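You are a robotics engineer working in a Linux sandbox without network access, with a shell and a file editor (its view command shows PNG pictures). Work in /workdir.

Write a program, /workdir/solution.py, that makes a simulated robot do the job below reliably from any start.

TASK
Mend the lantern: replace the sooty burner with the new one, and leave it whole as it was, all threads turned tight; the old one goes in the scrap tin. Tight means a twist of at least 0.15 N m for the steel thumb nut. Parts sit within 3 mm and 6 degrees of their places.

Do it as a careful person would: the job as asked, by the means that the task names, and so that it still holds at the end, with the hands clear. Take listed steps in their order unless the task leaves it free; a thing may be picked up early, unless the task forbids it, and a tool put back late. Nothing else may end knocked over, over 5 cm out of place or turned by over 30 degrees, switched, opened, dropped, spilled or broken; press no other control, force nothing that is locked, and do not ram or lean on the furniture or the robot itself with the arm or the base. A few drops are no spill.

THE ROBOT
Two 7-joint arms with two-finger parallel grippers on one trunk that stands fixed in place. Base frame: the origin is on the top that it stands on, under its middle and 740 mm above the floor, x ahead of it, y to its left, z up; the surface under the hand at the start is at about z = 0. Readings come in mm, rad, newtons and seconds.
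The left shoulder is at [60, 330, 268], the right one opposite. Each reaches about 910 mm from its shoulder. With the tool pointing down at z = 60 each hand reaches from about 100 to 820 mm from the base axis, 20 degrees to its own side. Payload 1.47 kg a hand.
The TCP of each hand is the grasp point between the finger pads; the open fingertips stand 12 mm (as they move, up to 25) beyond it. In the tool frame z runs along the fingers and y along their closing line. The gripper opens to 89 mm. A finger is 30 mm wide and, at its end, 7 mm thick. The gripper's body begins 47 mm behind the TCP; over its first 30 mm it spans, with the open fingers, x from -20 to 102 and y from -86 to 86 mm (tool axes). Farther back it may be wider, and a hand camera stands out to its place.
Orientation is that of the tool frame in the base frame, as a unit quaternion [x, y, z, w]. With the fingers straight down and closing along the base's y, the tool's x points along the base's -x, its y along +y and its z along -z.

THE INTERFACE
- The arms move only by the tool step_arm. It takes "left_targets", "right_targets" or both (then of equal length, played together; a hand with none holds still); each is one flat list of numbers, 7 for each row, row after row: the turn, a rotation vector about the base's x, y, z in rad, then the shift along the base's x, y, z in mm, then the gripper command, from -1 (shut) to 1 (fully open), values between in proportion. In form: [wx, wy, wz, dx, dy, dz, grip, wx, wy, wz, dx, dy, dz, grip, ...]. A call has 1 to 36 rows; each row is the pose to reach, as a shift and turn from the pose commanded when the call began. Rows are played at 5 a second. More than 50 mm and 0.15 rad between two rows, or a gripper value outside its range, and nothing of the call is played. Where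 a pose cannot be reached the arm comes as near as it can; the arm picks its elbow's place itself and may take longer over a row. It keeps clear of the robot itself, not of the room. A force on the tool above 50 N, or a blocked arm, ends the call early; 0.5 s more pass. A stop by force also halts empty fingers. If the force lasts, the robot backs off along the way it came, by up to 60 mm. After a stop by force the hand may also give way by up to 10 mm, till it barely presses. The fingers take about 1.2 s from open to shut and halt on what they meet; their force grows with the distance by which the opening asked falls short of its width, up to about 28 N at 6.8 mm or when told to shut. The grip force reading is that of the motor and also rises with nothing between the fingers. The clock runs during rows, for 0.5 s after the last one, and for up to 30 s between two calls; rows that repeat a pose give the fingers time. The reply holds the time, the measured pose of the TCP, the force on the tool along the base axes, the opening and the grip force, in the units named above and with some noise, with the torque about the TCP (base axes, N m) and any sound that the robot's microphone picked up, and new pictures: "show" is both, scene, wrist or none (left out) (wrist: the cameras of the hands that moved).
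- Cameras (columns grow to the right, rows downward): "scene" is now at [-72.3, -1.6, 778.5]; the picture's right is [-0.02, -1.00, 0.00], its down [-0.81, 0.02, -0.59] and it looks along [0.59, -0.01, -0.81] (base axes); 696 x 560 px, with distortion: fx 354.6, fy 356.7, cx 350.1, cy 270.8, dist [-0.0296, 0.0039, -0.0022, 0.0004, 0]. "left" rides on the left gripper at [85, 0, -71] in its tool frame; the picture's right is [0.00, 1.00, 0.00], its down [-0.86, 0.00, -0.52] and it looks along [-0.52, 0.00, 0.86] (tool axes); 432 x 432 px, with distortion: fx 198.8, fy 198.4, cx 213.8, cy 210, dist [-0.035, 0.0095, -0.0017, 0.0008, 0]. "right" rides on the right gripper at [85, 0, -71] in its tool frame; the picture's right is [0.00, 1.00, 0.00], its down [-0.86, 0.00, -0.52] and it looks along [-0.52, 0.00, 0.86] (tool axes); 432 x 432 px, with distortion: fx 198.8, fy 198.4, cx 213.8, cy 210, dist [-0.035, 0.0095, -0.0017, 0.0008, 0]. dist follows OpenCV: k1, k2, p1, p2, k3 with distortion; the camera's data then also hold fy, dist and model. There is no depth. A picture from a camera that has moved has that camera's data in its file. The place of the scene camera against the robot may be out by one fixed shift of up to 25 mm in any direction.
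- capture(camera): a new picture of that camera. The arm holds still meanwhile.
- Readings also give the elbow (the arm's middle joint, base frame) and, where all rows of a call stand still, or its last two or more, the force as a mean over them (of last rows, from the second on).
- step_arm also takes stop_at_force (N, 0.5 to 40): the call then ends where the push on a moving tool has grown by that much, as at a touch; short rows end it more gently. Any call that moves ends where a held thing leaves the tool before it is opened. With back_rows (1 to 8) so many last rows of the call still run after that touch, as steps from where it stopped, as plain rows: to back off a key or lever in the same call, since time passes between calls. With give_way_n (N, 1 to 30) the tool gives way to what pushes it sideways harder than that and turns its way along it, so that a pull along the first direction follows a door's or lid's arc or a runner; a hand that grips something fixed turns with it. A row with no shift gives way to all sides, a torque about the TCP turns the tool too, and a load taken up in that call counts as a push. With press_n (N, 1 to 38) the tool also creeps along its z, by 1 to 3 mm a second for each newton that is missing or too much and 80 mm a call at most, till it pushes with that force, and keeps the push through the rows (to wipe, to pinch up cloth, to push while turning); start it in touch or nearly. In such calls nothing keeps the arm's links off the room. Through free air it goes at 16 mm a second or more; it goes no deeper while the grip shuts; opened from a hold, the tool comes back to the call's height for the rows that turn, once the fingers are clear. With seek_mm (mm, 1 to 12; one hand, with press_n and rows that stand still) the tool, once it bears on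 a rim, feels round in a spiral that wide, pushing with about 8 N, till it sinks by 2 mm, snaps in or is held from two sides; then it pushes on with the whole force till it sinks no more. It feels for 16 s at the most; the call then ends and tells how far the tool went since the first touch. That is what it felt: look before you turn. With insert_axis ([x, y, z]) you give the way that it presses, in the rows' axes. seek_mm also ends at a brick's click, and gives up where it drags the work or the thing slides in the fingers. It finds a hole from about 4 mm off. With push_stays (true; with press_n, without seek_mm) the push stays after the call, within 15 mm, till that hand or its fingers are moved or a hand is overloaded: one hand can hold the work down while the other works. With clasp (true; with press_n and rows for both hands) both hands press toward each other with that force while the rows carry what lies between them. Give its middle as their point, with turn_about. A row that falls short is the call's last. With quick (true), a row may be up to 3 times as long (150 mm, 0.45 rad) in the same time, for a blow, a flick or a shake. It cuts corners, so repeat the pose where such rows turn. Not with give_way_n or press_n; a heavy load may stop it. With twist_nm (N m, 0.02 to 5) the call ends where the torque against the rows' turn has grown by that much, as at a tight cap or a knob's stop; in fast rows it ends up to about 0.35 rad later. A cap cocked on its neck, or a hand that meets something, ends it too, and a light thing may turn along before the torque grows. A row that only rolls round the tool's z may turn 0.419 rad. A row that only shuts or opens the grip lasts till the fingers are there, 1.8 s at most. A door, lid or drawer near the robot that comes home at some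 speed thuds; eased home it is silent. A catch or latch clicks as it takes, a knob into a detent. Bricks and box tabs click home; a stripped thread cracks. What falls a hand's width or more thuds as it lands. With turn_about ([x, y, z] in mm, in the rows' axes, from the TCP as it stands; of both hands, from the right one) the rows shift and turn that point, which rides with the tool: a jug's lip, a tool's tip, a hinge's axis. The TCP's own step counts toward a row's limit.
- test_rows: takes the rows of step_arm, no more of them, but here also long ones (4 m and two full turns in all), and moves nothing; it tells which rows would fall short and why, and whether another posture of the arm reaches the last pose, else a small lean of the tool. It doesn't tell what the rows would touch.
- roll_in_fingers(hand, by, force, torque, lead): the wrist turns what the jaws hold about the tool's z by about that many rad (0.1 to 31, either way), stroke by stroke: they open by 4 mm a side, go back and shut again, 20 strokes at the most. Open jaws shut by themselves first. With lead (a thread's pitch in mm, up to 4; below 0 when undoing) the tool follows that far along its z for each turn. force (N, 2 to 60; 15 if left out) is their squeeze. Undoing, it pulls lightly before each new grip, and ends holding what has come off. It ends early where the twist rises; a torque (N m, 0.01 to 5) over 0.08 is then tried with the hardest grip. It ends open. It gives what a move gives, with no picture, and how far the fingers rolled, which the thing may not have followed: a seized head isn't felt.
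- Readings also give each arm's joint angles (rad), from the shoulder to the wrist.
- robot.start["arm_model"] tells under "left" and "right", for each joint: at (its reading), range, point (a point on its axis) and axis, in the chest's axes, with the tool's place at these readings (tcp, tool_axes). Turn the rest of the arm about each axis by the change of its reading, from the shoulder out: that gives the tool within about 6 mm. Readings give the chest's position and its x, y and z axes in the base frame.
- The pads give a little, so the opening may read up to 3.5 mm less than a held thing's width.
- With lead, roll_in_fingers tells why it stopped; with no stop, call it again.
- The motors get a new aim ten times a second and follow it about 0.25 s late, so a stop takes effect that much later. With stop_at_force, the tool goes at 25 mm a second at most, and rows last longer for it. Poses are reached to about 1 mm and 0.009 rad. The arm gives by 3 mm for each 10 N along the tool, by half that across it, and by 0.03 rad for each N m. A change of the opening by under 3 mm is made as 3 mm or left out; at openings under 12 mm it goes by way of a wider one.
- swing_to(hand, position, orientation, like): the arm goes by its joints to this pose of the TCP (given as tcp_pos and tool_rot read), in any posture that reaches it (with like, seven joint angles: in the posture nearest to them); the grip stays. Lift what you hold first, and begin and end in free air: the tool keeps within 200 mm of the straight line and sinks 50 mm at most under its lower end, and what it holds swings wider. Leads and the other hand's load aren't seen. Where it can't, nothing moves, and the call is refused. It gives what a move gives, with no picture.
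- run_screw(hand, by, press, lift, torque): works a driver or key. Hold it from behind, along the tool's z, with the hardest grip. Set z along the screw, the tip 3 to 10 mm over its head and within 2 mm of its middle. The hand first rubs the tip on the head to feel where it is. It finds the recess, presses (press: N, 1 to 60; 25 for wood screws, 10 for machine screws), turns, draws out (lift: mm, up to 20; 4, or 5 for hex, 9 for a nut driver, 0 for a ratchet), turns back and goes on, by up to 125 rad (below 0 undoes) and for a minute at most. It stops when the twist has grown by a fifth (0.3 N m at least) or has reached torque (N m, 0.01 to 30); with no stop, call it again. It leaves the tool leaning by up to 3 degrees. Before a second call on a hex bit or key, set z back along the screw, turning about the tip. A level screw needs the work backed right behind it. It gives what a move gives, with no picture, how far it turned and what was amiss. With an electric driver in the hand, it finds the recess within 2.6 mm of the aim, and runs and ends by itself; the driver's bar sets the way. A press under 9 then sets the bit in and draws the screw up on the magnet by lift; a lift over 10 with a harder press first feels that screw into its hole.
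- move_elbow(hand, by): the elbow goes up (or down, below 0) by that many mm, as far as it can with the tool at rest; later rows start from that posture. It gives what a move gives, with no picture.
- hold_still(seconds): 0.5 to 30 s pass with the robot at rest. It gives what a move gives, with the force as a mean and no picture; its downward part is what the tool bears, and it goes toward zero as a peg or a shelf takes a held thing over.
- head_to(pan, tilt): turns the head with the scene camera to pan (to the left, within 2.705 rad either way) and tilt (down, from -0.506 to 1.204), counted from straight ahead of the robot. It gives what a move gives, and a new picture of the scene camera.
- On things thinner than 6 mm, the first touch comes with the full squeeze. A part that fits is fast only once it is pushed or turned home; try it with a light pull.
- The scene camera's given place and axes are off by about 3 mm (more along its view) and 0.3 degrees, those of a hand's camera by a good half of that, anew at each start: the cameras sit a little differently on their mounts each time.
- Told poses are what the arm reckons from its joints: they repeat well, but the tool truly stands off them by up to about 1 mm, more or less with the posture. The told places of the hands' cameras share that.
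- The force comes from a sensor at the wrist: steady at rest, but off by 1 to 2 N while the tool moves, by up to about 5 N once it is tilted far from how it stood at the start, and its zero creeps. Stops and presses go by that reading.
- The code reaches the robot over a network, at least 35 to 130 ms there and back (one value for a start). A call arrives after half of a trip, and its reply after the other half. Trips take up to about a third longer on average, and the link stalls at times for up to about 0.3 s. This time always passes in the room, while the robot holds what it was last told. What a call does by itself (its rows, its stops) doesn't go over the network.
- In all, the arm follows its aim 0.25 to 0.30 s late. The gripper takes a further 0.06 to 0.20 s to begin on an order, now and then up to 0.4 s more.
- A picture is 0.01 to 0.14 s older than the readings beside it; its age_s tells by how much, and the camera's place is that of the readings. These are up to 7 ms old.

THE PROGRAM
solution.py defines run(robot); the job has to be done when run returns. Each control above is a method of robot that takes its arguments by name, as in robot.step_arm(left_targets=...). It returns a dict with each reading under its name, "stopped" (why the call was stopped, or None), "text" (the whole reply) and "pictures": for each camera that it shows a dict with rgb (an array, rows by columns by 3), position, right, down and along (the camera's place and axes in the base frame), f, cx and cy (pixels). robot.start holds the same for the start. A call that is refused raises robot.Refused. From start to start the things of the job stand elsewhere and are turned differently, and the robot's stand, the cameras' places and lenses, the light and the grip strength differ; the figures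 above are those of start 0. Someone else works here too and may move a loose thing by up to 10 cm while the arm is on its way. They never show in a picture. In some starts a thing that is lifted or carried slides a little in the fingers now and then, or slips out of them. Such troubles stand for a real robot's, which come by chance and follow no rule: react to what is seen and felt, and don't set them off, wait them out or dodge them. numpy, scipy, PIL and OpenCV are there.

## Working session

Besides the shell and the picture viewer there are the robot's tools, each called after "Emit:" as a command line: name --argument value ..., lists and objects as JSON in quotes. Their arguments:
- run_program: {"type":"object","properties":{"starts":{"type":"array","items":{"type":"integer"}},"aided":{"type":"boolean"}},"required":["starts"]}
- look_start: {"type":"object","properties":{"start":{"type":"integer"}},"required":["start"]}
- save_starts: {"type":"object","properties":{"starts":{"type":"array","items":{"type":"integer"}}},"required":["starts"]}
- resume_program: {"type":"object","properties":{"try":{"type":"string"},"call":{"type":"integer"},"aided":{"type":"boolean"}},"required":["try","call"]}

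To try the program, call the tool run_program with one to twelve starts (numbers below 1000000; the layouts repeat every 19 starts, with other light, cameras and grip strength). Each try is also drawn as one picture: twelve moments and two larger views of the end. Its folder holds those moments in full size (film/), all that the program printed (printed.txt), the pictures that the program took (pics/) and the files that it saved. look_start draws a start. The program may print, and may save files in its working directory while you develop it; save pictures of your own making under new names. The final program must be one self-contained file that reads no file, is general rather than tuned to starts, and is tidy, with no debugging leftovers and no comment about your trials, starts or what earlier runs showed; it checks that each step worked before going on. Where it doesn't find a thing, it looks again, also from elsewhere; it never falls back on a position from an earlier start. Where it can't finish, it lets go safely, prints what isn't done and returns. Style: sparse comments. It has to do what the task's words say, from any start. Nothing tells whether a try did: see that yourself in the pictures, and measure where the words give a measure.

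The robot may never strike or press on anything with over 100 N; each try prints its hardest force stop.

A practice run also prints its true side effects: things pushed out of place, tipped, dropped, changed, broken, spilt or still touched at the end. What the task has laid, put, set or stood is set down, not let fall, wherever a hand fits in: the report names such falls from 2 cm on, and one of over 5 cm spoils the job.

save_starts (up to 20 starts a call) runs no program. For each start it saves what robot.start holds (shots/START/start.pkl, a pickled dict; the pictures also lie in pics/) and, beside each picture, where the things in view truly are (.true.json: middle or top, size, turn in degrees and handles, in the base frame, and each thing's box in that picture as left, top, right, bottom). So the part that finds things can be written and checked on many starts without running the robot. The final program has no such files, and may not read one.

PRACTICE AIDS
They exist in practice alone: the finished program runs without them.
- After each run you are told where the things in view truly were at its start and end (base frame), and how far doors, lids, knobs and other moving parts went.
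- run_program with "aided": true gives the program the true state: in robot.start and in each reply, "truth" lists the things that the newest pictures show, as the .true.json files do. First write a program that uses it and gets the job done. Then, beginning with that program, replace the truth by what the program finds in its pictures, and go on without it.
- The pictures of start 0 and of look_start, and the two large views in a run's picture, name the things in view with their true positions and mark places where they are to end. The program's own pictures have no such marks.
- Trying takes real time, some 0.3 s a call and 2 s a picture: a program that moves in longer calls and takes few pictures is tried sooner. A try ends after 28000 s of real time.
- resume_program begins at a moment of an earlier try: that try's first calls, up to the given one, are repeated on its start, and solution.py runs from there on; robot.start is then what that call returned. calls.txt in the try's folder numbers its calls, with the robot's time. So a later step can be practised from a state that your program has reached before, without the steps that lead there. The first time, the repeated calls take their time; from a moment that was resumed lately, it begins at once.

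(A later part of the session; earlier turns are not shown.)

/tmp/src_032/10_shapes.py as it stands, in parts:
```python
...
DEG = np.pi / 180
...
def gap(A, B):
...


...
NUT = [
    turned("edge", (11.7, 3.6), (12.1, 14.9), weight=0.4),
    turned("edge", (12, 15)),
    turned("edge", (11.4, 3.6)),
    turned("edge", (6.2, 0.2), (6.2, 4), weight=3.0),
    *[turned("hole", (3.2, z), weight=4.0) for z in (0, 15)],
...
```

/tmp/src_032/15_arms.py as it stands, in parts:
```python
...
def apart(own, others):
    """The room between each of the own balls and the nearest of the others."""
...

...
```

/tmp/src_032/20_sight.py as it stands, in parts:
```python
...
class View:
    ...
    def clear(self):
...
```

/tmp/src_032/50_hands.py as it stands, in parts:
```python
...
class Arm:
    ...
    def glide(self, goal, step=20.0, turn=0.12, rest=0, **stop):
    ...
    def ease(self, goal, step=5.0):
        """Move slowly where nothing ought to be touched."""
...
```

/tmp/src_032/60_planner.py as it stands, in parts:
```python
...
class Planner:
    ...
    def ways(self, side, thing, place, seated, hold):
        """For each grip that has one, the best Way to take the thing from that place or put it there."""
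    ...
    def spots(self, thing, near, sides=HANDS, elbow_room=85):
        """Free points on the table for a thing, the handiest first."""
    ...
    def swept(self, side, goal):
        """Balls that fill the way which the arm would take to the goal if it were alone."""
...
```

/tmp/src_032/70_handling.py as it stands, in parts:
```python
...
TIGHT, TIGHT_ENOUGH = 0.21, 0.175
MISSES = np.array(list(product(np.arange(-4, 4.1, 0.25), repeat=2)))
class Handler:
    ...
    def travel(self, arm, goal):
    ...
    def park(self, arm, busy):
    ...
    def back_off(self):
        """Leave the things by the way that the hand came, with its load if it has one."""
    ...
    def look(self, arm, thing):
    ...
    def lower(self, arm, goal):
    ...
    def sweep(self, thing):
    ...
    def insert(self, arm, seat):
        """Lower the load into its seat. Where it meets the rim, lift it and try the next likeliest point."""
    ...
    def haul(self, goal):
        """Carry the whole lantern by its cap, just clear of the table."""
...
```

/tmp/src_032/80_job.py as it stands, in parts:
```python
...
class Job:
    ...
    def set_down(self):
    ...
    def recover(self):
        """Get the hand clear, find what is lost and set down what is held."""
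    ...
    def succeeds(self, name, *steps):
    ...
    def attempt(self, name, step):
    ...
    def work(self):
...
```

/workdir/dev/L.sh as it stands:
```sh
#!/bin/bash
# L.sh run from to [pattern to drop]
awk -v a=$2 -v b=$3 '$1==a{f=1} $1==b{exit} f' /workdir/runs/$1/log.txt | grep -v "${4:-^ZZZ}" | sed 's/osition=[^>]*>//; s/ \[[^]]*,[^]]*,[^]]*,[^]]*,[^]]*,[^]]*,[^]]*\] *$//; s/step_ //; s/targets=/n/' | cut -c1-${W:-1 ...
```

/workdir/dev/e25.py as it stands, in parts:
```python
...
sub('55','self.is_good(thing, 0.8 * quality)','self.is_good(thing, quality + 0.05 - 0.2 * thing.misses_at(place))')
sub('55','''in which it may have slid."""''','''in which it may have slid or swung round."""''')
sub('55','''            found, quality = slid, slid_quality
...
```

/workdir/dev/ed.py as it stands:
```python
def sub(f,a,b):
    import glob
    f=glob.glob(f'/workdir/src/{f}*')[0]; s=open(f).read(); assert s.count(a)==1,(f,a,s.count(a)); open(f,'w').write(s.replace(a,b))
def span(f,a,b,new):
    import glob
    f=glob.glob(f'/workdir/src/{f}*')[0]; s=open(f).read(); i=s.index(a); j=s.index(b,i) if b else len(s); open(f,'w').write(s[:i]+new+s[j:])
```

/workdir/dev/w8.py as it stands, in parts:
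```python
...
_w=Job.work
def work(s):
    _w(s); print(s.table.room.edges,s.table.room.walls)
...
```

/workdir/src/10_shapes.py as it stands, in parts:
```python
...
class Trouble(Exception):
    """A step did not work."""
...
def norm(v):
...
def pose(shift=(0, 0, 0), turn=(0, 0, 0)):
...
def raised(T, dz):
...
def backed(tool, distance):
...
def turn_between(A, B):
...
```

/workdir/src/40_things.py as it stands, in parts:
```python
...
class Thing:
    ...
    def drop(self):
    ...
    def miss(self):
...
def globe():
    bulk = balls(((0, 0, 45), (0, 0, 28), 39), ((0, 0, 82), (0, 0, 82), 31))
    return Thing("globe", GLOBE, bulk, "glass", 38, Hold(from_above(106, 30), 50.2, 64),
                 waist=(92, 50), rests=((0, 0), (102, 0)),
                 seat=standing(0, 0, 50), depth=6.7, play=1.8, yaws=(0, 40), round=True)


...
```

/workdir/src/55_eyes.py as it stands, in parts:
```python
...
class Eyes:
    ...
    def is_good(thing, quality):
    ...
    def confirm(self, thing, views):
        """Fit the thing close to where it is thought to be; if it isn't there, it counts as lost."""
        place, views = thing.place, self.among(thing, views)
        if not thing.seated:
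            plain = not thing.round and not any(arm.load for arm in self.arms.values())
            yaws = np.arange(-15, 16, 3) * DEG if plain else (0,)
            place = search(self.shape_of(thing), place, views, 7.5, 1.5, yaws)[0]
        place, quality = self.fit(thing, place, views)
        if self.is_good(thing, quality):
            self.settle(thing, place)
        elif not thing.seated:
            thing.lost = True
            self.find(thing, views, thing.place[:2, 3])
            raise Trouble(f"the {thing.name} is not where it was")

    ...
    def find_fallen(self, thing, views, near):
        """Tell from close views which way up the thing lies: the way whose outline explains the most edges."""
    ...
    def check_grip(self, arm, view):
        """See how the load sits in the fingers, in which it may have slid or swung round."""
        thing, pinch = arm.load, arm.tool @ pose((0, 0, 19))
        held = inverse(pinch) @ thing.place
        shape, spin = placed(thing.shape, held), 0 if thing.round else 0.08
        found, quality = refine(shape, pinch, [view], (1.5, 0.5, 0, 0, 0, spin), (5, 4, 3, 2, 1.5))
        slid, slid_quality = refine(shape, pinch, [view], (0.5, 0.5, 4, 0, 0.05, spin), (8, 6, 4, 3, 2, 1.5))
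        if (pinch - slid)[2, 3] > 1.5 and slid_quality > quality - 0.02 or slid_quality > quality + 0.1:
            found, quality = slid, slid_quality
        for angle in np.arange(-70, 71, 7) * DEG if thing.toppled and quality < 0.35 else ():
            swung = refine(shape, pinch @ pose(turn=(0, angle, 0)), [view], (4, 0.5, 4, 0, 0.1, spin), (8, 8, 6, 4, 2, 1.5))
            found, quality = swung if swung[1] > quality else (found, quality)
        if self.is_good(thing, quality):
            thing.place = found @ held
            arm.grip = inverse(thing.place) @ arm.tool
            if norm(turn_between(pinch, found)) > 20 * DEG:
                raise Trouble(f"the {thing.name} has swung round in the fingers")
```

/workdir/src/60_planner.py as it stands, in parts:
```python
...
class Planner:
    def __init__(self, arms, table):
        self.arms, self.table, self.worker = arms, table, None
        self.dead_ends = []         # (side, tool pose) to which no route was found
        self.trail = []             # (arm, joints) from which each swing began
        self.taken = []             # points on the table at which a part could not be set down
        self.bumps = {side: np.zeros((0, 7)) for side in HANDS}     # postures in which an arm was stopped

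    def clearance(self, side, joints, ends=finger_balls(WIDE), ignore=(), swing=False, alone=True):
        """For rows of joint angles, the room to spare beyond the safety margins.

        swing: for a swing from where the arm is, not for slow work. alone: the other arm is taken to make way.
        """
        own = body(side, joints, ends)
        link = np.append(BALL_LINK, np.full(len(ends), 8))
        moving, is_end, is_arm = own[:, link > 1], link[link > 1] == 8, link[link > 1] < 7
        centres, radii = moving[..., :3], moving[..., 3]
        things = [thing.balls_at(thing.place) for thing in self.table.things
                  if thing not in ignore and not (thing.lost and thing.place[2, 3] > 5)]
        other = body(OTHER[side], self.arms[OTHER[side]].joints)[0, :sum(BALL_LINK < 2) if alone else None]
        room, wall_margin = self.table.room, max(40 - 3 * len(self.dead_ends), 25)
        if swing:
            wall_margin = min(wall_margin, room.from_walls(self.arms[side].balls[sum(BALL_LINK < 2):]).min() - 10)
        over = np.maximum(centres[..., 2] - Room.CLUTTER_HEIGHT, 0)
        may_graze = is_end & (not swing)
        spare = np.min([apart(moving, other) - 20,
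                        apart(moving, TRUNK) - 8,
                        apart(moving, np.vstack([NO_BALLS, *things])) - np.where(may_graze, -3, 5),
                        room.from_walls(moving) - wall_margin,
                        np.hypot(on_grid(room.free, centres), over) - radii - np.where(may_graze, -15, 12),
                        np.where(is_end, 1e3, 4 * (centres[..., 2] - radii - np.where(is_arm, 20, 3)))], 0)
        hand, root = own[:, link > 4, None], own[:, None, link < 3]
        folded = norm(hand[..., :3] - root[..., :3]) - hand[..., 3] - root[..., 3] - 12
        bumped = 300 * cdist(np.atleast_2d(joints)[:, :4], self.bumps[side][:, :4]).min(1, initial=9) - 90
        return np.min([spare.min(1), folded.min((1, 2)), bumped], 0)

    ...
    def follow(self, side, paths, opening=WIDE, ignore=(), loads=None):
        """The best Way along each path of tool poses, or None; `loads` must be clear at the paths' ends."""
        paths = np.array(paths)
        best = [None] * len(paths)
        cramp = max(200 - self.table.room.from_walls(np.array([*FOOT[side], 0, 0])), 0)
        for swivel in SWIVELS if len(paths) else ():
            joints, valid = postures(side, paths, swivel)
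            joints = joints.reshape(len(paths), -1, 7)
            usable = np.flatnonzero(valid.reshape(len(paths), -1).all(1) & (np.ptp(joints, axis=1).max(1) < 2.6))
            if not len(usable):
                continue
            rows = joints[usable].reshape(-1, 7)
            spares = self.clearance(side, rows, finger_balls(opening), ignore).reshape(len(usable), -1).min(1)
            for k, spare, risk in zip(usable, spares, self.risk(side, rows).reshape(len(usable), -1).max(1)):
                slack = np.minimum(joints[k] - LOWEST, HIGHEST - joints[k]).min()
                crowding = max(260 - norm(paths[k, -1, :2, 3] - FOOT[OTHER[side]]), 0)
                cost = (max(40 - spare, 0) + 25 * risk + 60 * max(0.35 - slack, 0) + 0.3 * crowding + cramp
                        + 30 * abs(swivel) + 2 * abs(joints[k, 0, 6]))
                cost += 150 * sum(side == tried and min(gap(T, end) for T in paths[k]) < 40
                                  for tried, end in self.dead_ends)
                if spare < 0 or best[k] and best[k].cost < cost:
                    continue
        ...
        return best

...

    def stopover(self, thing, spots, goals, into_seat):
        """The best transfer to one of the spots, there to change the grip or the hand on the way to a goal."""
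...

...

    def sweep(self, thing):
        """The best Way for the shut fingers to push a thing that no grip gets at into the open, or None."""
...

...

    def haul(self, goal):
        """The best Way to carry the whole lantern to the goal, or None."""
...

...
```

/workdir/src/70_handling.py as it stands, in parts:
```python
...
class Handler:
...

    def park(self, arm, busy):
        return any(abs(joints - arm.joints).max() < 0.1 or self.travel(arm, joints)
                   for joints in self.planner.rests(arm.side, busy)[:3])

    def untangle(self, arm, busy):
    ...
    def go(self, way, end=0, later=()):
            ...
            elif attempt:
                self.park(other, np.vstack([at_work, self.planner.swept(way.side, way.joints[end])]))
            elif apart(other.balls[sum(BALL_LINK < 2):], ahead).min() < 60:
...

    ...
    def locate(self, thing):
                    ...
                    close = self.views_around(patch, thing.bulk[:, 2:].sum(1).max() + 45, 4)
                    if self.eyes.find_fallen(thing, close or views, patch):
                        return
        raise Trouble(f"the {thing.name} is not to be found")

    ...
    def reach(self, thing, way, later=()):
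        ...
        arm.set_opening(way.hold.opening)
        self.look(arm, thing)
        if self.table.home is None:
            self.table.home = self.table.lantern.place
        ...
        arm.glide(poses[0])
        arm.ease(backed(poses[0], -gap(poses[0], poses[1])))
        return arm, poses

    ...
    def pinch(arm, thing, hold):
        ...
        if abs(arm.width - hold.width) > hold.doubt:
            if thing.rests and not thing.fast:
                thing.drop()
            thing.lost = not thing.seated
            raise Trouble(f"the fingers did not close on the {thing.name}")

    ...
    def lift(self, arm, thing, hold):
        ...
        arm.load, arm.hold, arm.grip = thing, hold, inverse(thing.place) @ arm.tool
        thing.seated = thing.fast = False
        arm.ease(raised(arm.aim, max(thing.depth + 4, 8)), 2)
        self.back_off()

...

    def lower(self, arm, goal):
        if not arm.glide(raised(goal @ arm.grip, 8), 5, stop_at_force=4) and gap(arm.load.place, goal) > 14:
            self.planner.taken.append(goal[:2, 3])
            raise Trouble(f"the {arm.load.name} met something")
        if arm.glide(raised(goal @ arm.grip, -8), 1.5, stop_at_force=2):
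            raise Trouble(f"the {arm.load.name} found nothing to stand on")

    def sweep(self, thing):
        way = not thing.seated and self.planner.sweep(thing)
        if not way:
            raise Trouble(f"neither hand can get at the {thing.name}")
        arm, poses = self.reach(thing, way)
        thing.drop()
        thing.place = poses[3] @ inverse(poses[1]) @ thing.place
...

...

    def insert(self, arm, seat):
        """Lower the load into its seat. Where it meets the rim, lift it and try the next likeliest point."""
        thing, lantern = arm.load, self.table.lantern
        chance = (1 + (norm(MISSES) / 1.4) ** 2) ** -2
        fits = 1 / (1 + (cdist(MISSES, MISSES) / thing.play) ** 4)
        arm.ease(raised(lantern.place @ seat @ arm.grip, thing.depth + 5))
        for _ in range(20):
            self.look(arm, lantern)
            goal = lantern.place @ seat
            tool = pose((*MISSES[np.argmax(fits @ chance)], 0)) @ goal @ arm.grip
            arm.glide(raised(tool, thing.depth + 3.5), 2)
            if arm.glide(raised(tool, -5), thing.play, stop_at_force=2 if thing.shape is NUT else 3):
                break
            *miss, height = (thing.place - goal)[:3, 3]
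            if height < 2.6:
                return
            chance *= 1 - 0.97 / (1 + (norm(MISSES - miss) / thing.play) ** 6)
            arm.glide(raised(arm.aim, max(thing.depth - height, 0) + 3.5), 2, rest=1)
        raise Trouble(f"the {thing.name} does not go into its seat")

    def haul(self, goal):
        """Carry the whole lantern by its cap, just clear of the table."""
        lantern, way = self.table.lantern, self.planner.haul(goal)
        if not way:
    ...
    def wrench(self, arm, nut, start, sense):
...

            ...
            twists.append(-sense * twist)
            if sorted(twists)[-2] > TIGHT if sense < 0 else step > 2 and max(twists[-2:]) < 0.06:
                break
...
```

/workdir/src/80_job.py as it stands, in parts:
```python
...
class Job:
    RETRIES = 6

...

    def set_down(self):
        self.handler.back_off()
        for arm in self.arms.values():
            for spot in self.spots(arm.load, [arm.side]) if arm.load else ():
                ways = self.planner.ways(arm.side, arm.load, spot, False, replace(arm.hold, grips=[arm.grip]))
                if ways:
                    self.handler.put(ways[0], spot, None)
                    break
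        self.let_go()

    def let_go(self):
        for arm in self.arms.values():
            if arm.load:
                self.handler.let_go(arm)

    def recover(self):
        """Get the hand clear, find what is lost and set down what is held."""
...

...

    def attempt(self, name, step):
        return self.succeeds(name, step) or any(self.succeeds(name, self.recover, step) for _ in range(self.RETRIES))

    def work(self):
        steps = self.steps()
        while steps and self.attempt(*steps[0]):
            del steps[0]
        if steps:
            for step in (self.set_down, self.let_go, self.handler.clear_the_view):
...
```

View /workdir/dev/a.png

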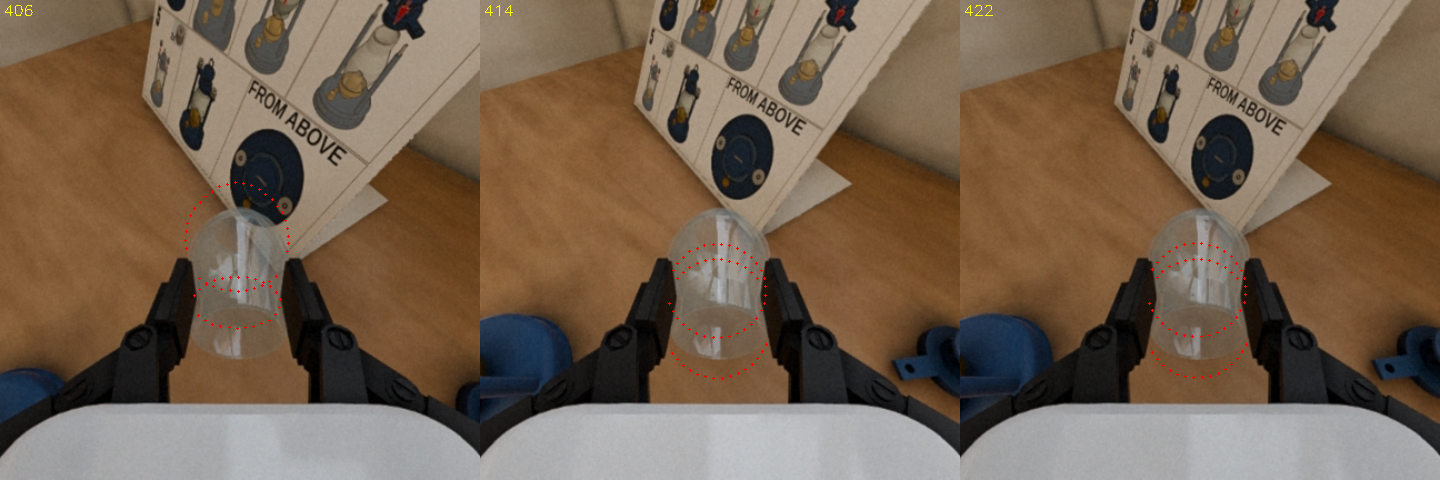

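```bash
cd /workdir; cat > dev/e26.py <<'EOF'
from ed import *
sub('55','''in which it may have slid or swung round."""''','''in which it may have slid."""''')
span('55','        for angle in np.arange(-70, 71, 7)','        if self.is_good(thing, quality):\n            thing.place = found','')
sub('55','''            if norm(turn_between(pinch, found)) > 20 * DEG:
                raise Trouble(f"the {thing.name} has swung round in the fingers")
''','')
sub('40','waist=(92, 50)','waist=(101, 50)')
# planner
sub('60','''        self.bumps = {side''','''        self.whim, self.dice = 0.0, np.random.default_rng(0)        # a random cost that varies plans after failures
        self.bumps = {side''')
sub('60','''                        + 30 * abs(swivel) + 2 * abs(joints[k, 0, 6]))''','''                        + 30 * abs(swivel) + 2 * abs(joints[k, 0, 6]) + self.whim * self.dice.random())''')
sub('60','apart(moving, other) - 20,','apart(moving, other) - (20 if alone else 32),')
sub('60','''    def stopover(self''','''    def unloading(self, arm, spots):
        """The best (put, spot) for what the arm holds, or None."""
        hold = replace(arm.hold, grips=[arm.grip])
        plans = [(put.cost + 3 * rank, (put, spot)) for rank, spot in enumerate(spots)
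                 for put in self.ways(arm.side, arm.load, spot, False, hold).values()]
        return min(plans, key=lambda plan: plan[0])[1] if plans else None

    def stopover(self''')
# handling
sub('70','''    def park(self, arm, busy):
        return any(abs(joints - arm.joints).max() < 0.1 or self.travel(arm, joints)
                   for joints in self.planner.rests(arm.side, busy)[:3])
''','''    def park(self, arm, busy, elsewhere=False):
        rests = self.planner.rests(arm.side, busy)
        return any(abs(joints - arm.joints).max() < 0.1 or self.travel(arm, joints)
                   for joints in rests[abs(rests - arm.joints)[:, 0] >= 0.5 * elsewhere][:3])
''')
sub('70','''self.planner.swept(way.side, way.joints[end])]))''','''self.planner.swept(way.side, way.joints[end])]), attempt > 2)''')
sub('70','''                    if self.eyes.find_fallen(thing, close or views, patch):
                        return
        raise''','''                    close += views if len(close) < 2 else []
                    if len(close) > 1 and self.eyes.find_fallen(thing, close, patch):
                        return
        thing.missed.clear()
        raise''')
sub('70','''        self.look(arm, thing)
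        if self.table.home is None:''','''        if not thing.toppled:
            self.look(arm, thing)
        if self.table.home is None:''')
sub('70','''        arm.ease(backed(poses[0], -gap(poses[0], poses[1])))
        return''','''        if not arm.glide(backed(poses[0], -gap(poses[0], poses[1])), 5, stop_at_force=4):
            thing.miss()
            raise Trouble(f"the fingers met something on their way to the {thing.name}")
        return''')
sub('70','''            if thing.rests and not thing.fast:
                thing.drop()
            thing.lost = not thing.seated
''','''            thing.miss()
''')
sub('70','''        thing.seated = thing.fast = False
''','''        thing.seated, thing.fast, thing.missed = False, False, []
''')
span('70','    def lower(self','    def sweep(','''    def lower(self, arm, goal):
        thing, tool = arm.load, goal @ arm.grip
        early = not arm.glide(raised(tool, 8), 5, stop_at_force=4) and gap(thing.place, goal) > 14
        if early and not thing.toppled:
            self.planner.taken.append(goal[:2, 3])
            raise Trouble(f"the {thing.name} met something")
        if early or arm.glide(raised(tool, -8), 1.5, stop_at_force=2):
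            self.let_go(arm)
            raise Trouble(f"the {thing.name} has shifted in the fingers")

''')
sub('70','''        if not way:
            raise Trouble(f"neither hand can get at the {thing.name}")
''','''        if not way:
            thing.miss()
            raise Trouble(f"neither hand can get at the {thing.name}")
''')
span('70','    def insert(self','    def haul(','''    def insert(self, arm, seat):
        """Lower the load into its seat. Where it meets the rim, lift it and try the next likeliest point."""
        thing, lantern = arm.load, self.table.lantern
        chance = (1 + (norm(MISSES) / 1.4) ** 2) ** -2
        fits = 1 / (1 + (cdist(MISSES, MISSES) / thing.play) ** 4)
        rim, force = thing.depth, 2 if thing.shape is NUT else 3
        arm.ease(raised(lantern.place @ seat @ arm.grip, thing.depth + 5))
        for _ in range(26):
            self.look(arm, lantern)
            goal = lantern.place @ seat
            tool = pose((*MISSES[np.argmax(fits @ chance)], 0)) @ goal @ arm.grip
            arm.glide(raised(tool, thing.depth + 3.5), 2)
            if arm.glide(raised(tool, -5), thing.play, stop_at_force=force):
                break
            *miss, height = (thing.place - goal)[:3, 3]
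            if height < np.clip(rim - thing.depth + 1.2, 2.6, thing.depth - 2):
                return
            rim = max(rim, height)
            chance *= 1 - 0.88 / (1 + (norm(MISSES - miss) / thing.play) ** 6)
            arm.glide(raised(arm.aim, max(thing.depth - height, 0) + 3.5), 2, rest=1)
        raise Trouble(f"the {thing.name} does not go into its seat")

''')
sub('70','''            if sorted(twists)[-2] > TIGHT if sense < 0 else step > 2 and max(twists[-2:]) < 0.06:''',
'''            wanted = TIGHT_ENOUGH if twists[-1] < twists[-2] else TIGHT
            if sorted(twists)[-2] > wanted if sense < 0 else step > 2 and max(twists[-2:]) < 0.06:''')
# job
sub('80','RETRIES = 6','RETRIES = 12')
span('80','    def set_down(self','    def recover(','''    def set_down(self):
        self.handler.back_off()
        for arm in self.arms.values():
            plan = arm.load and self.planner.unloading(arm, self.spots(arm.load, [arm.side]))
            if plan:
                self.handler.put(*plan, None)
        self.let_go()

    def let_go(self):
        for arm in self.arms.values():
            if arm.load:
                self.handler.let_go(arm)

''')
span('80','    def attempt(self','    def work(','''    def attempt(self, name, step):
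        for failures in range(self.TRIES):
            self.planner.whim = min(25 * max(failures - 1, 0), 100)
            if self.succeeds(name, *[self.recover] * bool(failures), step):
                return True
        return False

''')
sub('80','RETRIES = 12','TRIES = 12')
EOF
cd dev; python e26.py; cd ..; grep -n "fit the first thumb nut\|fit the second thumb nut" runs/032*/log.txt | head -30
```

```text
runs/032_start230/log.txt:539:PRINT Not done: fit the globe; fit the hood; fit the first thumb nut; fit the second thumb nut; stand the lantern where it stood; move the hands clear
runs/032_start243/log.txt:423:STEP fit the first thumb nut call 356 t 624.3 cpu 41
runs/032_start243/log.txt:514:STEP fit the second thumb nut call 438 t 789.1 cpu 42
runs/032_start244/log.txt:408:STEP fit the first thumb nut call 343 t 595.5 cpu 42
runs/032_start244/log.txt:503:STEP fit the second thumb nut call 429 t 768.1 cpu 47
runs/032_start248/log.txt:440:STEP fit the first thumb nut call 367 t 626.3 cpu 41
runs/032_start248/log.txt:540:STEP fit the second thumb nut call 456 t 802.5 cpu 46
runs/032_start250/log.txt:433:STEP fit the first thumb nut call 366 t 664.9 cpu 59
runs/032_start250/log.txt:529:STEP fit the second thumb nut call 453 t 844.8 cpu 63
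runs/032_start251/log.txt:403:STEP fit the first thumb nut call 338 t 592.4 cpu 30
runs/032_start251/log.txt:509:STEP fit the second thumb nut call 431 t 772.6 cpu 31
runs/032_start253/log.txt:426:STEP fit the first thumb nut call 359 t 658.4 cpu 44
runs/032_start253/log.txt:522:STEP fit the second thumb nut call 446 t 836.9 cpu 48
runs/032_start254/log.txt:428:STEP fit the first thumb nut call 361 t 720.0 cpu 94
runs/032_start254/log.txt:633:STEP fit the second thumb nut call 521 t 990.9 cpu 102
runs/032_start256/log.txt:359:PRINT Not done: put the sooty burner in the scrap tin; fit the new burner; fit the globe; fit the hood; fit the first thumb nut; fit the second thumb nut; stand the lantern where it stood; move the hands clear
runs/032_start258/log.txt:454:STEP fit the first thumb nut call 384 t 696.7 cpu 70
runs/032_start258/log.txt:555:STEP fit the second thumb nut call 474 t 873.1 cpu 75
runs/032_start259/log.txt:309:PRINT Not done: take off the hood; take off the globe; put the sooty burner in the scrap tin; fit the new burner; fit the globe; fit the hood; fit the first thumb nut; fit the second thumb nut; stand the lantern where it stood; move the hands clear
runs/032_start264/log.txt:425:STEP fit the first thumb nut call 358 t 640.7 cpu 45
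runs/032_start264/log.txt:526:STEP fit the second thumb nut call 448 t 823.0 cpu 50
```

```bash
cd /workdir; W=150 dev/L.sh 032_start254 372 445 'capture\|CONFIRM' | grep -v ">>" | grep "t_force\|GRIP" | cut -c1-140 | head -60
```

```text
  GRIP first thumb nut (332.7 -177.5 226.2 y-156.8 t0.1) q0.97[-0.7, 0.3, -0.0] q0.98[0.0, 0.4, -0.8] err(0.7 0.5 0.2 y0) truetilt 1
380 750.1 l n11 t_force=4 -> [333.9, -175.4, 201.6] y68.2 F [0.4, -0.2, -0.1] T 0.0 w 21.9  
  GRIP first thumb nut (334.0 -175.9 171.9 y-156.8 t0.0) q0.95[-0.0, 0.0, -0.0] q0.96[0.1, 0.0, -0.2] err(1.0 0.1 -0.1 y0) truetilt 1
383 753.7 l n18 t_force=2 -> [333.6, -175.9, 195.4] y68.2 F [-0.3, 0.0, -0.7] T 0.0 w 21.9  stopped in row 9 (left hand): the force on the t
  GRIP first thumb nut (333.8 -176.6 171.1 y-156.8 t0.1) q0.97[-0.2, 0.1, -0.0] q0.97[0.1, 0.2, -0.3] err(0.8 0.4 0.1 y0) truetilt 1
387 759.0 l n18 t_force=2 -> [333.0, -174.7, 194.9] y68.2 F [0.5, -0.4, -0.6] T 0.0 w 21.9  stopped in row 11 (left hand): the force on the 
  GRIP first thumb nut (332.3 -175.5 170.2 y-156.8 t0.1) q0.97[-0.1, -0.2, -0.0] q0.97[0.1, -0.2, -0.2] err(0.3 -0.5 0.2 y0) truetilt 1
391 764.1 l n18 t_force=2 -> [331.3, -174.8, 195.4] y68.1 F [0.2, -0.5, -0.3] T -0.01 w 21.9  stopped in row 9 (left hand): the force on the
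  GRIP first thumb nut (331.8 -175.4 171.3 y-157.0 t0.5) q0.94[0.4, 0.2, 0.0] q0.95[0.1, 0.2, 0.3] err(0.8 0.6 0.3 y0) truetilt 1
395 769.1 l n18 t_force=2 -> [332.3, -175.6, 196.0] y67.6 F [-0.1, -0.1, 0.3] T 0.01 w 21.9  stopped in row 9 (left hand): the force on the 
  GRIP first thumb nut (332.3 -176.6 170.2 y-157.5 t0.1) q0.95[-0.4, 0.2, -0.0] q0.97[0.0, 0.3, -0.5] err(0.3 -0.6 0.2 y0) truetilt 1
399 774.1 l n18 t_force=2 -> [330.9, -173.5, 196.5] y67.6 F [0.4, -0.5, 0.7] T 0.0 w 21.9  stopped in row 8 (left hand): the force on the to
  GRIP first thumb nut (331.2 -174.0 170.5 y-157.5 t0.1) q0.95[0.2, 0.1, -0.0] q0.94[0.1, 0.1, 0.1] err(0.2 0.0 0.5 y0) truetilt 1
403 778.8 l n18 t_force=2 -> [333.5, -173.7, 196.5] y67.6 F [0.0, -0.5, 0.7] T 0.0 w 21.9  stopped in row 8 (left hand): the force on the to
  GRIP first thumb nut (333.6 -174.2 170.8 y-157.5 t0.1) q0.96[0.3, -0.2, 0.0] q0.96[0.1, -0.2, 0.2] err(0.6 -0.2 -0.2 y0) truetilt 1
407 783.3 l n18 t_force=2 -> [331.3, -172.7, 196.4] y68.1 F [0.4, -0.4, 0.7] T 0.0 w 21.9  stopped in row 7 (left hand): the force on the to
  GRIP first thumb nut (331.8 -173.2 170.4 y-157.0 t0.4) q0.95[-0.4, -0.0, -0.0] q0.95[0.1, -0.0, -0.5] err(0.8 -0.2 -0.6 y0) truetilt 1
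411 788.1 l n18 t_force=2 -> [334.6, -175.2, 196.5] y67.7 F [0.4, -0.6, 0.5] T 0.0 w 21.9  stopped in row 8 (left hand): the force on the to
  GRIP first thumb nut (334.4 -175.9 170.2 y-157.4 t0.0) q0.97[-0.2, 0.1, -0.0] q0.97[0.1, 0.2, -0.3] err(0.4 0.1 0.2 y0) truetilt 1
415 792.7 l n18 t_force=2 -> [331.2, -176.4, 196.6] y67.6 F [0.2, -0.7, 0.3] T 0.0 w 21.9  stopped in row 7 (left hand): the force on the to
  GRIP first thumb nut (331.1 -176.7 170.2 y-157.4 t0.0) q0.96[0.2, -0.0, 0.0] q0.96[0.1, -0.0, 0.0] err(0.1 0.3 0.2 y0) truetilt 1
419 797.7 l n18 t_force=2 -> [332.5, -172.1, 196.6] y67.7 F [0.3, -0.7, 0.4] T -0.01 w 21.9  stopped in row 8 (left hand): the force on the 
  GRIP first thumb nut (332.4 -173.2 170.7 y-157.4 t0.0) q0.96[-0.1, -0.1, -0.0] q0.96[0.1, -0.1, -0.3] err(0.4 -0.2 -0.3 y0) truetilt 1
423 802.4 l n18 t_force=2 -> [333.4, -175.9, 196.5] y67.7 F [0.3, -0.5, 0.5] T 0.01 w 21.9  stopped in row 8 (left hand): the force on the t
  GRIP first thumb nut (333.6 -176.4 170.5 y-157.3 t0.0) q0.96[0.3, -0.0, -0.0] q0.96[0.1, -0.0, 0.2] err(0.6 -0.4 -0.5 y0) truetilt 1
427 807.1 l n18 t_force=2 -> [330.2, -174.8, 196.5] y68.1 F [0.3, -0.9, 0.3] T 0.0 w 21.9  stopped in row 8 (left hand): the force on the to
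  GRIP first thumb nut (330.2 -175.4 170.9 y-157.0 t0.0) q0.96[-0.1, 0.1, -0.0] q0.97[0.1, 0.1, -0.2] err(0.2 -0.4 -0.1 y0) truetilt 1
431 812.0 l n18 t_force=2 -> [333.4, -174.7, 196.5] y67.6 F [0.2, -0.4, 0.7] T 0.0 w 21.9  stopped in row 9 (left hand): the force on the to
  GRIP first thumb nut (333.5 -175.5 170.5 y-157.5 t0.0) q0.97[-0.2, -0.0, -0.0] q0.97[0.1, 0.0, -0.3] err(0.5 -0.5 -0.5 y0) truetilt 1
435 816.8 l n18 t_force=2 -> [330.2, -173.7, 196.4] y68.2 F [0.2, -0.8, 0.5] T 0.0 w 21.9  stopped in row 8 (left hand): the force on the to
  GRIP first thumb nut (330.4 -174.1 170.8 y-156.8 t0.0) q0.95[0.3, -0.0, -0.0] q0.96[0.1, -0.0, 0.2] err(0.4 -0.1 -0.2 y0) truetilt 1
439 821.6 l n18 t_force=2 -> [332.3, -176.7, 196.5] y67.7 F [0.2, -0.7, 0.3] T 0.0 w 21.9  stopped in row 8 (left hand): the force on the to
  GRIP first thumb nut (332.3 -177.6 170.4 y-157.4 t0.0) q0.95[-0.5, 0.2, -0.0] q0.95[0.1, 0.3, -0.6] err(0.3 -0.6 -0.6 y0) truetilt 1
443 826.4 l n18 t_force=2 -> [329.9, -175.7, 196.6] y67.7 F [0.6, -0.5, 0.2] T 0.0 w 21.9  stopped in row 8 (left hand): the force on the to
```

```bash
cd /workdir; cat > dev/e27.py <<'EOF'
from ed import *
sub('70','''            if arm.glide(raised(tool, -5), thing.play, stop_at_force=force):
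                break
            *miss, height = (thing.place - goal)[:3, 3]
            if height < np.clip(rim - thing.depth + 1.2, 2.6, thing.depth - 2):
                return
''','''            # A first push may end at a mere graze on the rim.
            for _ in range(2):
                if arm.glide(raised(tool, -5), thing.play, stop_at_force=force):
                    raise Trouble(f"the {thing.name} missed its seat")
                *miss, height = (thing.place - goal)[:3, 3]
                if height < np.clip(rim - thing.depth + 1.2, 2.6, thing.depth - 2):
                    return
''')
sub('70','for _ in range(26):','for _ in range(20):')
EOF
cd dev; python e27.py; cd ..; cat dev/q1.py; cat dev/fake.py | head -80
```

```text
def _truth_of(thing,near):
    c=[t for t in _S['truth'] or [] if thing.name.replace('first ','').replace('second ','') in t['name']]
    for o in _S['job'].table.nuts:
        if thing.shape is NUT and o is not thing: c=[t for t in c if norm(np.array(t['centre'])-apply(o.place,(0,0,7.5)))>9]
    return min(c,key=lambda t:norm(np.array(t['centre'])-near)) if c else None
def _loosen(H,arm,nut,start,tag):
    widths={}
    for angle in (30*DEG,15*DEG,0): H.regrip(arm,nut,spun(start,angle)); widths[angle]=arm.width
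    arm.set_opening(NUT_OPENING); un=arm.rest(); press=0; out=[]
    H.regrip(arm,nut,raised(spun(start,min(widths,key=widths.get)),0.5)); arm.glide(raised(arm.aim,-1))
    for k in range(14):
        sink=min(0.6*(int(press<4)-int(press>7)),arm.aim[2,3]-start[2,3]+3.2)
        arm.glide(raised(spun(arm.aim,1.5*DEG),-sink)); press,tw=arm.strain-un; out.append(round(float(-tw),2))
    print('LOOSEN',tag,out)
def probe(job):
    H=job.handler; T=job.table; rng=np.random.default_rng(int(abs(job.arms['left'].tool[0,3])*1000)+int(job.eyes.robot.start['pictures']['left']['rgb'].sum()%1000))
    for s in job.steps()[:2]: job.attempt(*s)
    unscrew=H.unscrew
    def un(arm,nut):
        H.unscrew=unscrew
        end,start=H.stroke_ends(arm); s=raised(start,186)
        _loosen(H,arm,nut,s,'initial'); H.screw_on(arm,nut); _loosen(H,arm,nut,s,'mine')
        unscrew(arm,nut)
    H.unscrew=un
    for part in (*T.nuts,T.hood,T.globe,T.old,T.new):
      try:
        new=part is T.new
        goals=[T.lantern.place@part.seat] if new else job.spots(part,[job.planner.worker])
        plan=job.planner.transfer(part,part.place,part.seated,goals,new)
        if not plan and new: new=False; plan=job.planner.transfer(part,part.place,False,job.spots(part),False)
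        if not job.arms[plan[0].side].calibrated and part.seated:
            H.calibrate(job.arms[plan[0].side]); plan=job.planner.transfer(part,part.place,part.seated,goals,new)
        pick,put,goal=plan; arm=job.arms[pick.side]; at_lantern=rng.random()<0.5 and (new or part.seated)
        if at_lantern and not new:
            bo=H.back_off; H.back_off=lambda:None
            try: H.take(part,pick,put.joints)
            finally: H.back_off=bo
            poses=H.close_in[2]; u=rng.random()
            if part is T.globe and u>.5: arm.glide(poses[2],10); arm.glide(between(poses[2],poses[3],2*u-1))
            elif part is T.globe: arm.glide(between(arm.aim,poses[2],2*u),10)
            else: arm.glide(raised(arm.aim,u*(poses[3]-arm.aim)[2,3]),10)
            lean=min(max(part.place[2,3]-part.seat[2,3]-part.depth-8,0)*0.4,8)
        else:
            H.take(part,pick,put.joints); H.go(put,-1); poses=put.poses; H.close_in=arm,part.opening,poses
            arm.glide(raised(arm.aim,-rng.uniform(0,135) if at_lantern else rng.uniform(-30,20 if part is T.globe else 90)),15); lean=8 if at_lantern else 35
        up=arm.aim; kick=rng.uniform(-1,1,2)*min(lean/3,2)
        arm.glide(pose((*kick,0))@up@pose(turn=(rng.uniform(-.5,.5)*lean*DEG,rng.uniform(-1,1)*lean*DEG,0)))
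        log('DROP',part.name,'lantern' if at_lantern else 'table',fmt(part.place)); frm=part.place
        arm.load=None; arm.set_opening(part.opening+6); arm.rest(); arm.glide(up); H.back_off()
        part.lost=True; part.place=standing(*frm[:2,3],0,yaw_of(frm)); n0=len(_S['shots']); t=None
        for a,v in islice(H.views_of(frm[:2,3],290),3): t=_truth_of(part,frm[:3,3]) or t
        if t is None: H.clear_the_view(); job.eyes.head_views((0,)); t=_truth_of(part,frm[:3,3])
        print('FELL',part.name,'lantern' if at_lantern else 'table',fmt(frm),t and (t['centre'],t['tilt'],t['foot_top_z'],'dist',round(norm(t['centre'][:2]-frm[:2,3])),'tolan',round(norm(t['centre'][:2]-T.lantern.place[:2,3]))))
        if t is None: continue
        c=np.array(t['centre']); part.place=standing(*c[:2],t['foot_top_z'][0],t['yaw']*DEG)
        for a,v in islice(H.views_of(c[:2],t['foot_top_z'][1]+85),3): pass
        log('FALLSHOTS',part.name,[s['n'] for s in _S['shots'][n0:]],list(c))
        if part.shape is not NUT and norm(c[:2]-T.lantern.place[:2,3])<9 and t['tilt']<6 or part.shape is NUT and t['foot_top_z'][0]>150 and t['tilt']<6:
            part.seated=True; part.lost=False
            part.place=standing(*(T.lantern.place@part.seat)[:2,3],t['foot_top_z'][0],t['yaw']*DEG if part is T.hood else yaw_of(T.lantern.place))
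            if part is not T.new: job.take_off(part)
      except Exception as e:
        print('ERR',part.name,repr(e)); log(traceback.format_exc())
        try:
            H.back_off()
        except Exception as e: print('ERR2',repr(e))
        if any(a.load for a in job.arms.values()): return
# kinematic stand-in to shake out code errors: vision is stubbed with the truth
from lib import *
WIN={**dict.fromkeys((0,2,7,14,16,17),-90),**dict.fromkeys((3,4,5,6,8,9,13,18),0),**dict.fromkeys((1,10,12),-46),11:134,15:-136}
class Fake:
    class Refused(Exception): pass
    def __init__(s,i):
        s.d=load(f'0{23 if i<10 else 24}_start{i}'); s.start=s.d['start']; s.r=dict(s.start,stopped=None); s.n=0; s.t=0; s.i=i; s.tw=0
        s.T={h:pose(s.start[h+'_tcp_pos'],Rotation.from_quat(s.start[h+'_tool_rot']).as_rotvec()) for h in HANDS}
    def set(s,h,T,q=None,stopped=None):
        s.n+=1; s.T[h]=T; s.r=dict(s.r,stopped=stopped); s.r[h+'_tcp_pos']=T[:3,3]; s.r[h+'_tool_rot']=Rotation.from_matrix(T[:3,:3]).as_quat()
        if q is None:
            q,ok=postures(h,T,s.r[h+'_joint angles'][2]); q=q[0]
            if not ok[0]: print('UNREACH',fmt(T))
        s.r[h+'_joint angles']=q; return s.r
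    def head_to(s,pan,tilt): return s.d['head'][int(np.argmin(abs(np.array([1.1,2.2,-1.1,-2.2,0])-pan)))]
    def capture(s,camera): s.pics=getattr(s,'pics',0)+1; return s.start
    def swing_to(s,hand,position,orientation,like):
        b=body(hand,np.linspace(s.r[hand+'_joint angles'],like,12)); E=s.job.table.room.edges; w=WIN[s.i]*DEG; e=E[np.argmax(E[:,:2]@[np.cos(w),np.sin(w)])]
        D=np.where(b[...,2]>380,Room.inside(b,e[None])[...,0]-b[...,3],999).min(1); s.sw=getattr(s,'sw',0)+1
        import inspect
        if D.min()<80: print(f'<{inspect.stack()[4].function}/{inspect.stack()[6].function[:5]} {np.round(like[:4],1)} {hand[0]} {D[0]:.0f} {D.min():.0f} {D[-1]:.0f}>',end=' ')
        s.t+=2; return s.set(hand,pose(position,Rotation.from_quat(orientation).as_rotvec()),like)
    def hold_still(s,seconds):
        s.t+=.7
        for h in HANDS: s.r[h+'_torque']=[0,0,0]
        return s.r
    def step_arm(s,stop_at_force=None,twist_nm=None,**kw):
        (k,rows),=kw.items(); h=k.split('_')[0]; R=np.reshape(rows,(-1,7)); d=np.diff(np.vstack([np.zeros(7),R]),axis=0); s.t+=.6+.2*len(R)
        assert norm(d[:,3:6]).max()<=50 and norm(d[:,:3]).max()<=0.419 and len(R)<=36
        T=pose(turn=R[-1,:3])@s.T[h]; T[:3,3]=s.T[h][:3,3]+R[-1,3:6]; w=(R[-1,6]+1)/2*89; a=s.job.arms[h]; st=None
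        if w<1: w=s.way.hold.width
        s.r=dict(s.r); s.r[h+'_gripper_width']=w; s.r[h+'_torque']=[0,0,.25]
        if stop_at_force in(2,3,6) and R[-1,5]<0: T=raised(T,5); st='touch'
        if twist_nm==0.08 and s.cur.place[2,3]<156.1: st='twist'
        return s.set(h,T,None,st)
def sim(i):
    t=time.time(); R=Fake(i); tr={t['name']:t for r in R.d['head']+[R.start] for t in r['truth']}; s={'truth':list(tr.values())}
    TR={'lantern':truth(s,'base'),'new burner':truth(s,'new'),'scrap tin':standing(*tr['lan scrap']['top'][:2],0,tr['lan scrap']['yaw']*DEG)}
    def find(self,thing,views,near): self.settle(thing,TR.pop(thing.name,thing.place)); return True
    Eyes.find=find; Eyes.confirm=Eyes.check_grip=lambda *a:None; Eyes.calibrate_hand=lambda *a:None
    def reach(self,thing,way,*a): R.cur=thing; R.way=way; print(thing.name[:3]+':'+way.side[0],end=' '); return _reach(self,thing,way,*a)
    Handler.reach=reach
    print(i,end=' '); R.job=Job(R); R.job.work(); print('    calls',R.n,'swings',R.sw,'pics',R.pics,'t',round(R.t),'cpu',round(time.time()-t),R.job.eyes.head_shift.round(),flush=True)
_reach=Handler.reach
if __name__=='__main__':
    for i in map(int,sys.argv[1:]): sim(i)
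```

```bash
cd /workdir/dev; (timeout 560 python fake.py 0 1 2 3 4 5 6 7 8 9 > /tmp/fa.txt 2>&1 &) ; timeout 560 python fake.py 10 11 12 13 14 15 16 17 18 > /tmp/fb.txt 2>&1; sleep 15; cat /tmp/fa.txt /tmp/fb.txt | sed 's/<[^>]*>//g' | cut -c1-220
```

```text
0 /clear [-0.2 -0.3  0.4  1.8] r 63 63 98> fir:l sec:l hoo:l glo:l soo:l new:l glo:l hoo:l fir:l sec:l The lantern is mended.
    calls 416 swings 50 pics 43 t 693 cpu 42 [-12.   4. -11.]
1 lan:l fir:l sec:l hoo:l glo:l soo:l new:l glo:l hoo:l fir:l sec:l lan:l The lantern is mended.
    calls 447 swings 50 pics 47 t 737 cpu 34 [ -6.  -9. -10.]
2 /clear [-0.1 -0.2  0.4  1.8] r 68 68 95> lan:l fir:l sec:l hoo:l glo:l /go [-0.2 -0.1  0.4  1.7] r 130 79 79> soo:l new:l glo:l hoo:l /go [-0.7 -0.9  0.4  2.2] r 79 79 133> /go [-0.2 -0.1  0.4  1.7] r 133 79 79> fir:l 
    calls 454 swings 57 pics 47 t 747 cpu 46 [ -8.   5. -11.]
3 lan:l fir:l sec:l hoo:l glo:l soo:l new:l glo:l hoo:l fir:l sec:l lan:l The lantern is mended.
    calls 457 swings 60 pics 47 t 766 cpu 50 [0. 0. 0.]
4 lan:r fir:l sec:l hoo:l glo:l soo:l new:l glo:l hoo:l fir:l sec:l lan:l The lantern is mended.
    calls 456 swings 60 pics 47 t 755 cpu 32 [-8.  4.  0.]
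5 lan:r fir:r sec:r hoo:r glo:r soo:r new:r glo:r hoo:r fir:r sec:r lan:r The lantern is mended.
    calls 447 swings 50 pics 47 t 746 cpu 43 [-8. -0.  1.]
6 lan:r fir:r sec:r hoo:r glo:r soo:r new:r glo:r hoo:r fir:r sec:r lan:r The lantern is mended.
    calls 445 swings 48 pics 47 t 751 cpu 38 [-8. -6. -5.]
10 fir:r sec:r hoo:r glo:r soo:r new:r glo:r hoo:r fir:r sec:r The lantern is mended.
    calls 411 swings 45 pics 43 t 683 cpu 33 [  5.  -1. -14.]
11 lan:r fir:r sec:r hoo:r glo:r soo:r new:r glo:r hoo:r fir:r sec:r lan:r The lantern is mended.
    calls 478 swings 81 pics 47 t 798 cpu 58 [-19.   3.   5.]
12 lan:r fir:r sec:r hoo:r glo:r soo:r soo:l new:r glo:r hoo:r fir:r sec:r lan:r The lantern is mended.
    calls 483 swings 72 pics 50 t 794 cpu 66 [  3.  -1. -16.]
13 lan:l fir:l sec:l hoo:l glo:l soo:l new:l glo:l hoo:l fir:l sec:l lan:l The lantern is mended.
    calls 446 swings 49 pics 47 t 740 cpu 40 [-1.  3. -1.]
14 /clear [-0.2 -0.6  0.3  2. ] r 69 69 114> lan:l fir:l sec:l hoo:l glo:l soo:l new:l glo:l hoo:l fir:l sec:l lan:l The lantern is mended.
    calls 448 swings 51 pics 47 t 735 cpu 41 [-16.   7. -14.]
15 fir:r sec:l hoo:r glo:r soo:r new:r glo:r hoo:r fir:r sec:l The lantern is mended.
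    calls 427 swings 57 pics 46 t 710 cpu 19 [ -2.   4. -12.]
16 /clear [ 0.  -0.1  0.4  1.7] r 59 59 91> fir:l sec:l hoo:l glo:l soo:l new:l glo:l hoo:l fir:l sec:l The lantern is mended.
    calls 413 swings 47 pics 43 t 687 cpu 28 [-12.  -5. -12.]
17 /clear [-0.7 -0.9  0.4  2.2] r 56 56 138> lan:l fir:l sec:l hoo:l glo:l /go [ 1.3 -0.1  0.4  1.7] r 90 77 77> soo:l new:l glo:l hoo:l fir:l sec:l lan:l /clear [ 0.8 -0.1  0.4  1.5] r 77 77 92> The lantern is mended.
    calls 451 swings 54 pics 47 t 741 cpu 49 [-13.   1. -13.]
18 lan:r fir:r sec:r hoo:r glo:r soo:r new:r glo:r hoo:r fir:r sec:r lan:r The lantern is mended.
    calls 448 swings 51 pics 47 t 735 cpu 39 [-10.   6.  -5.]
```

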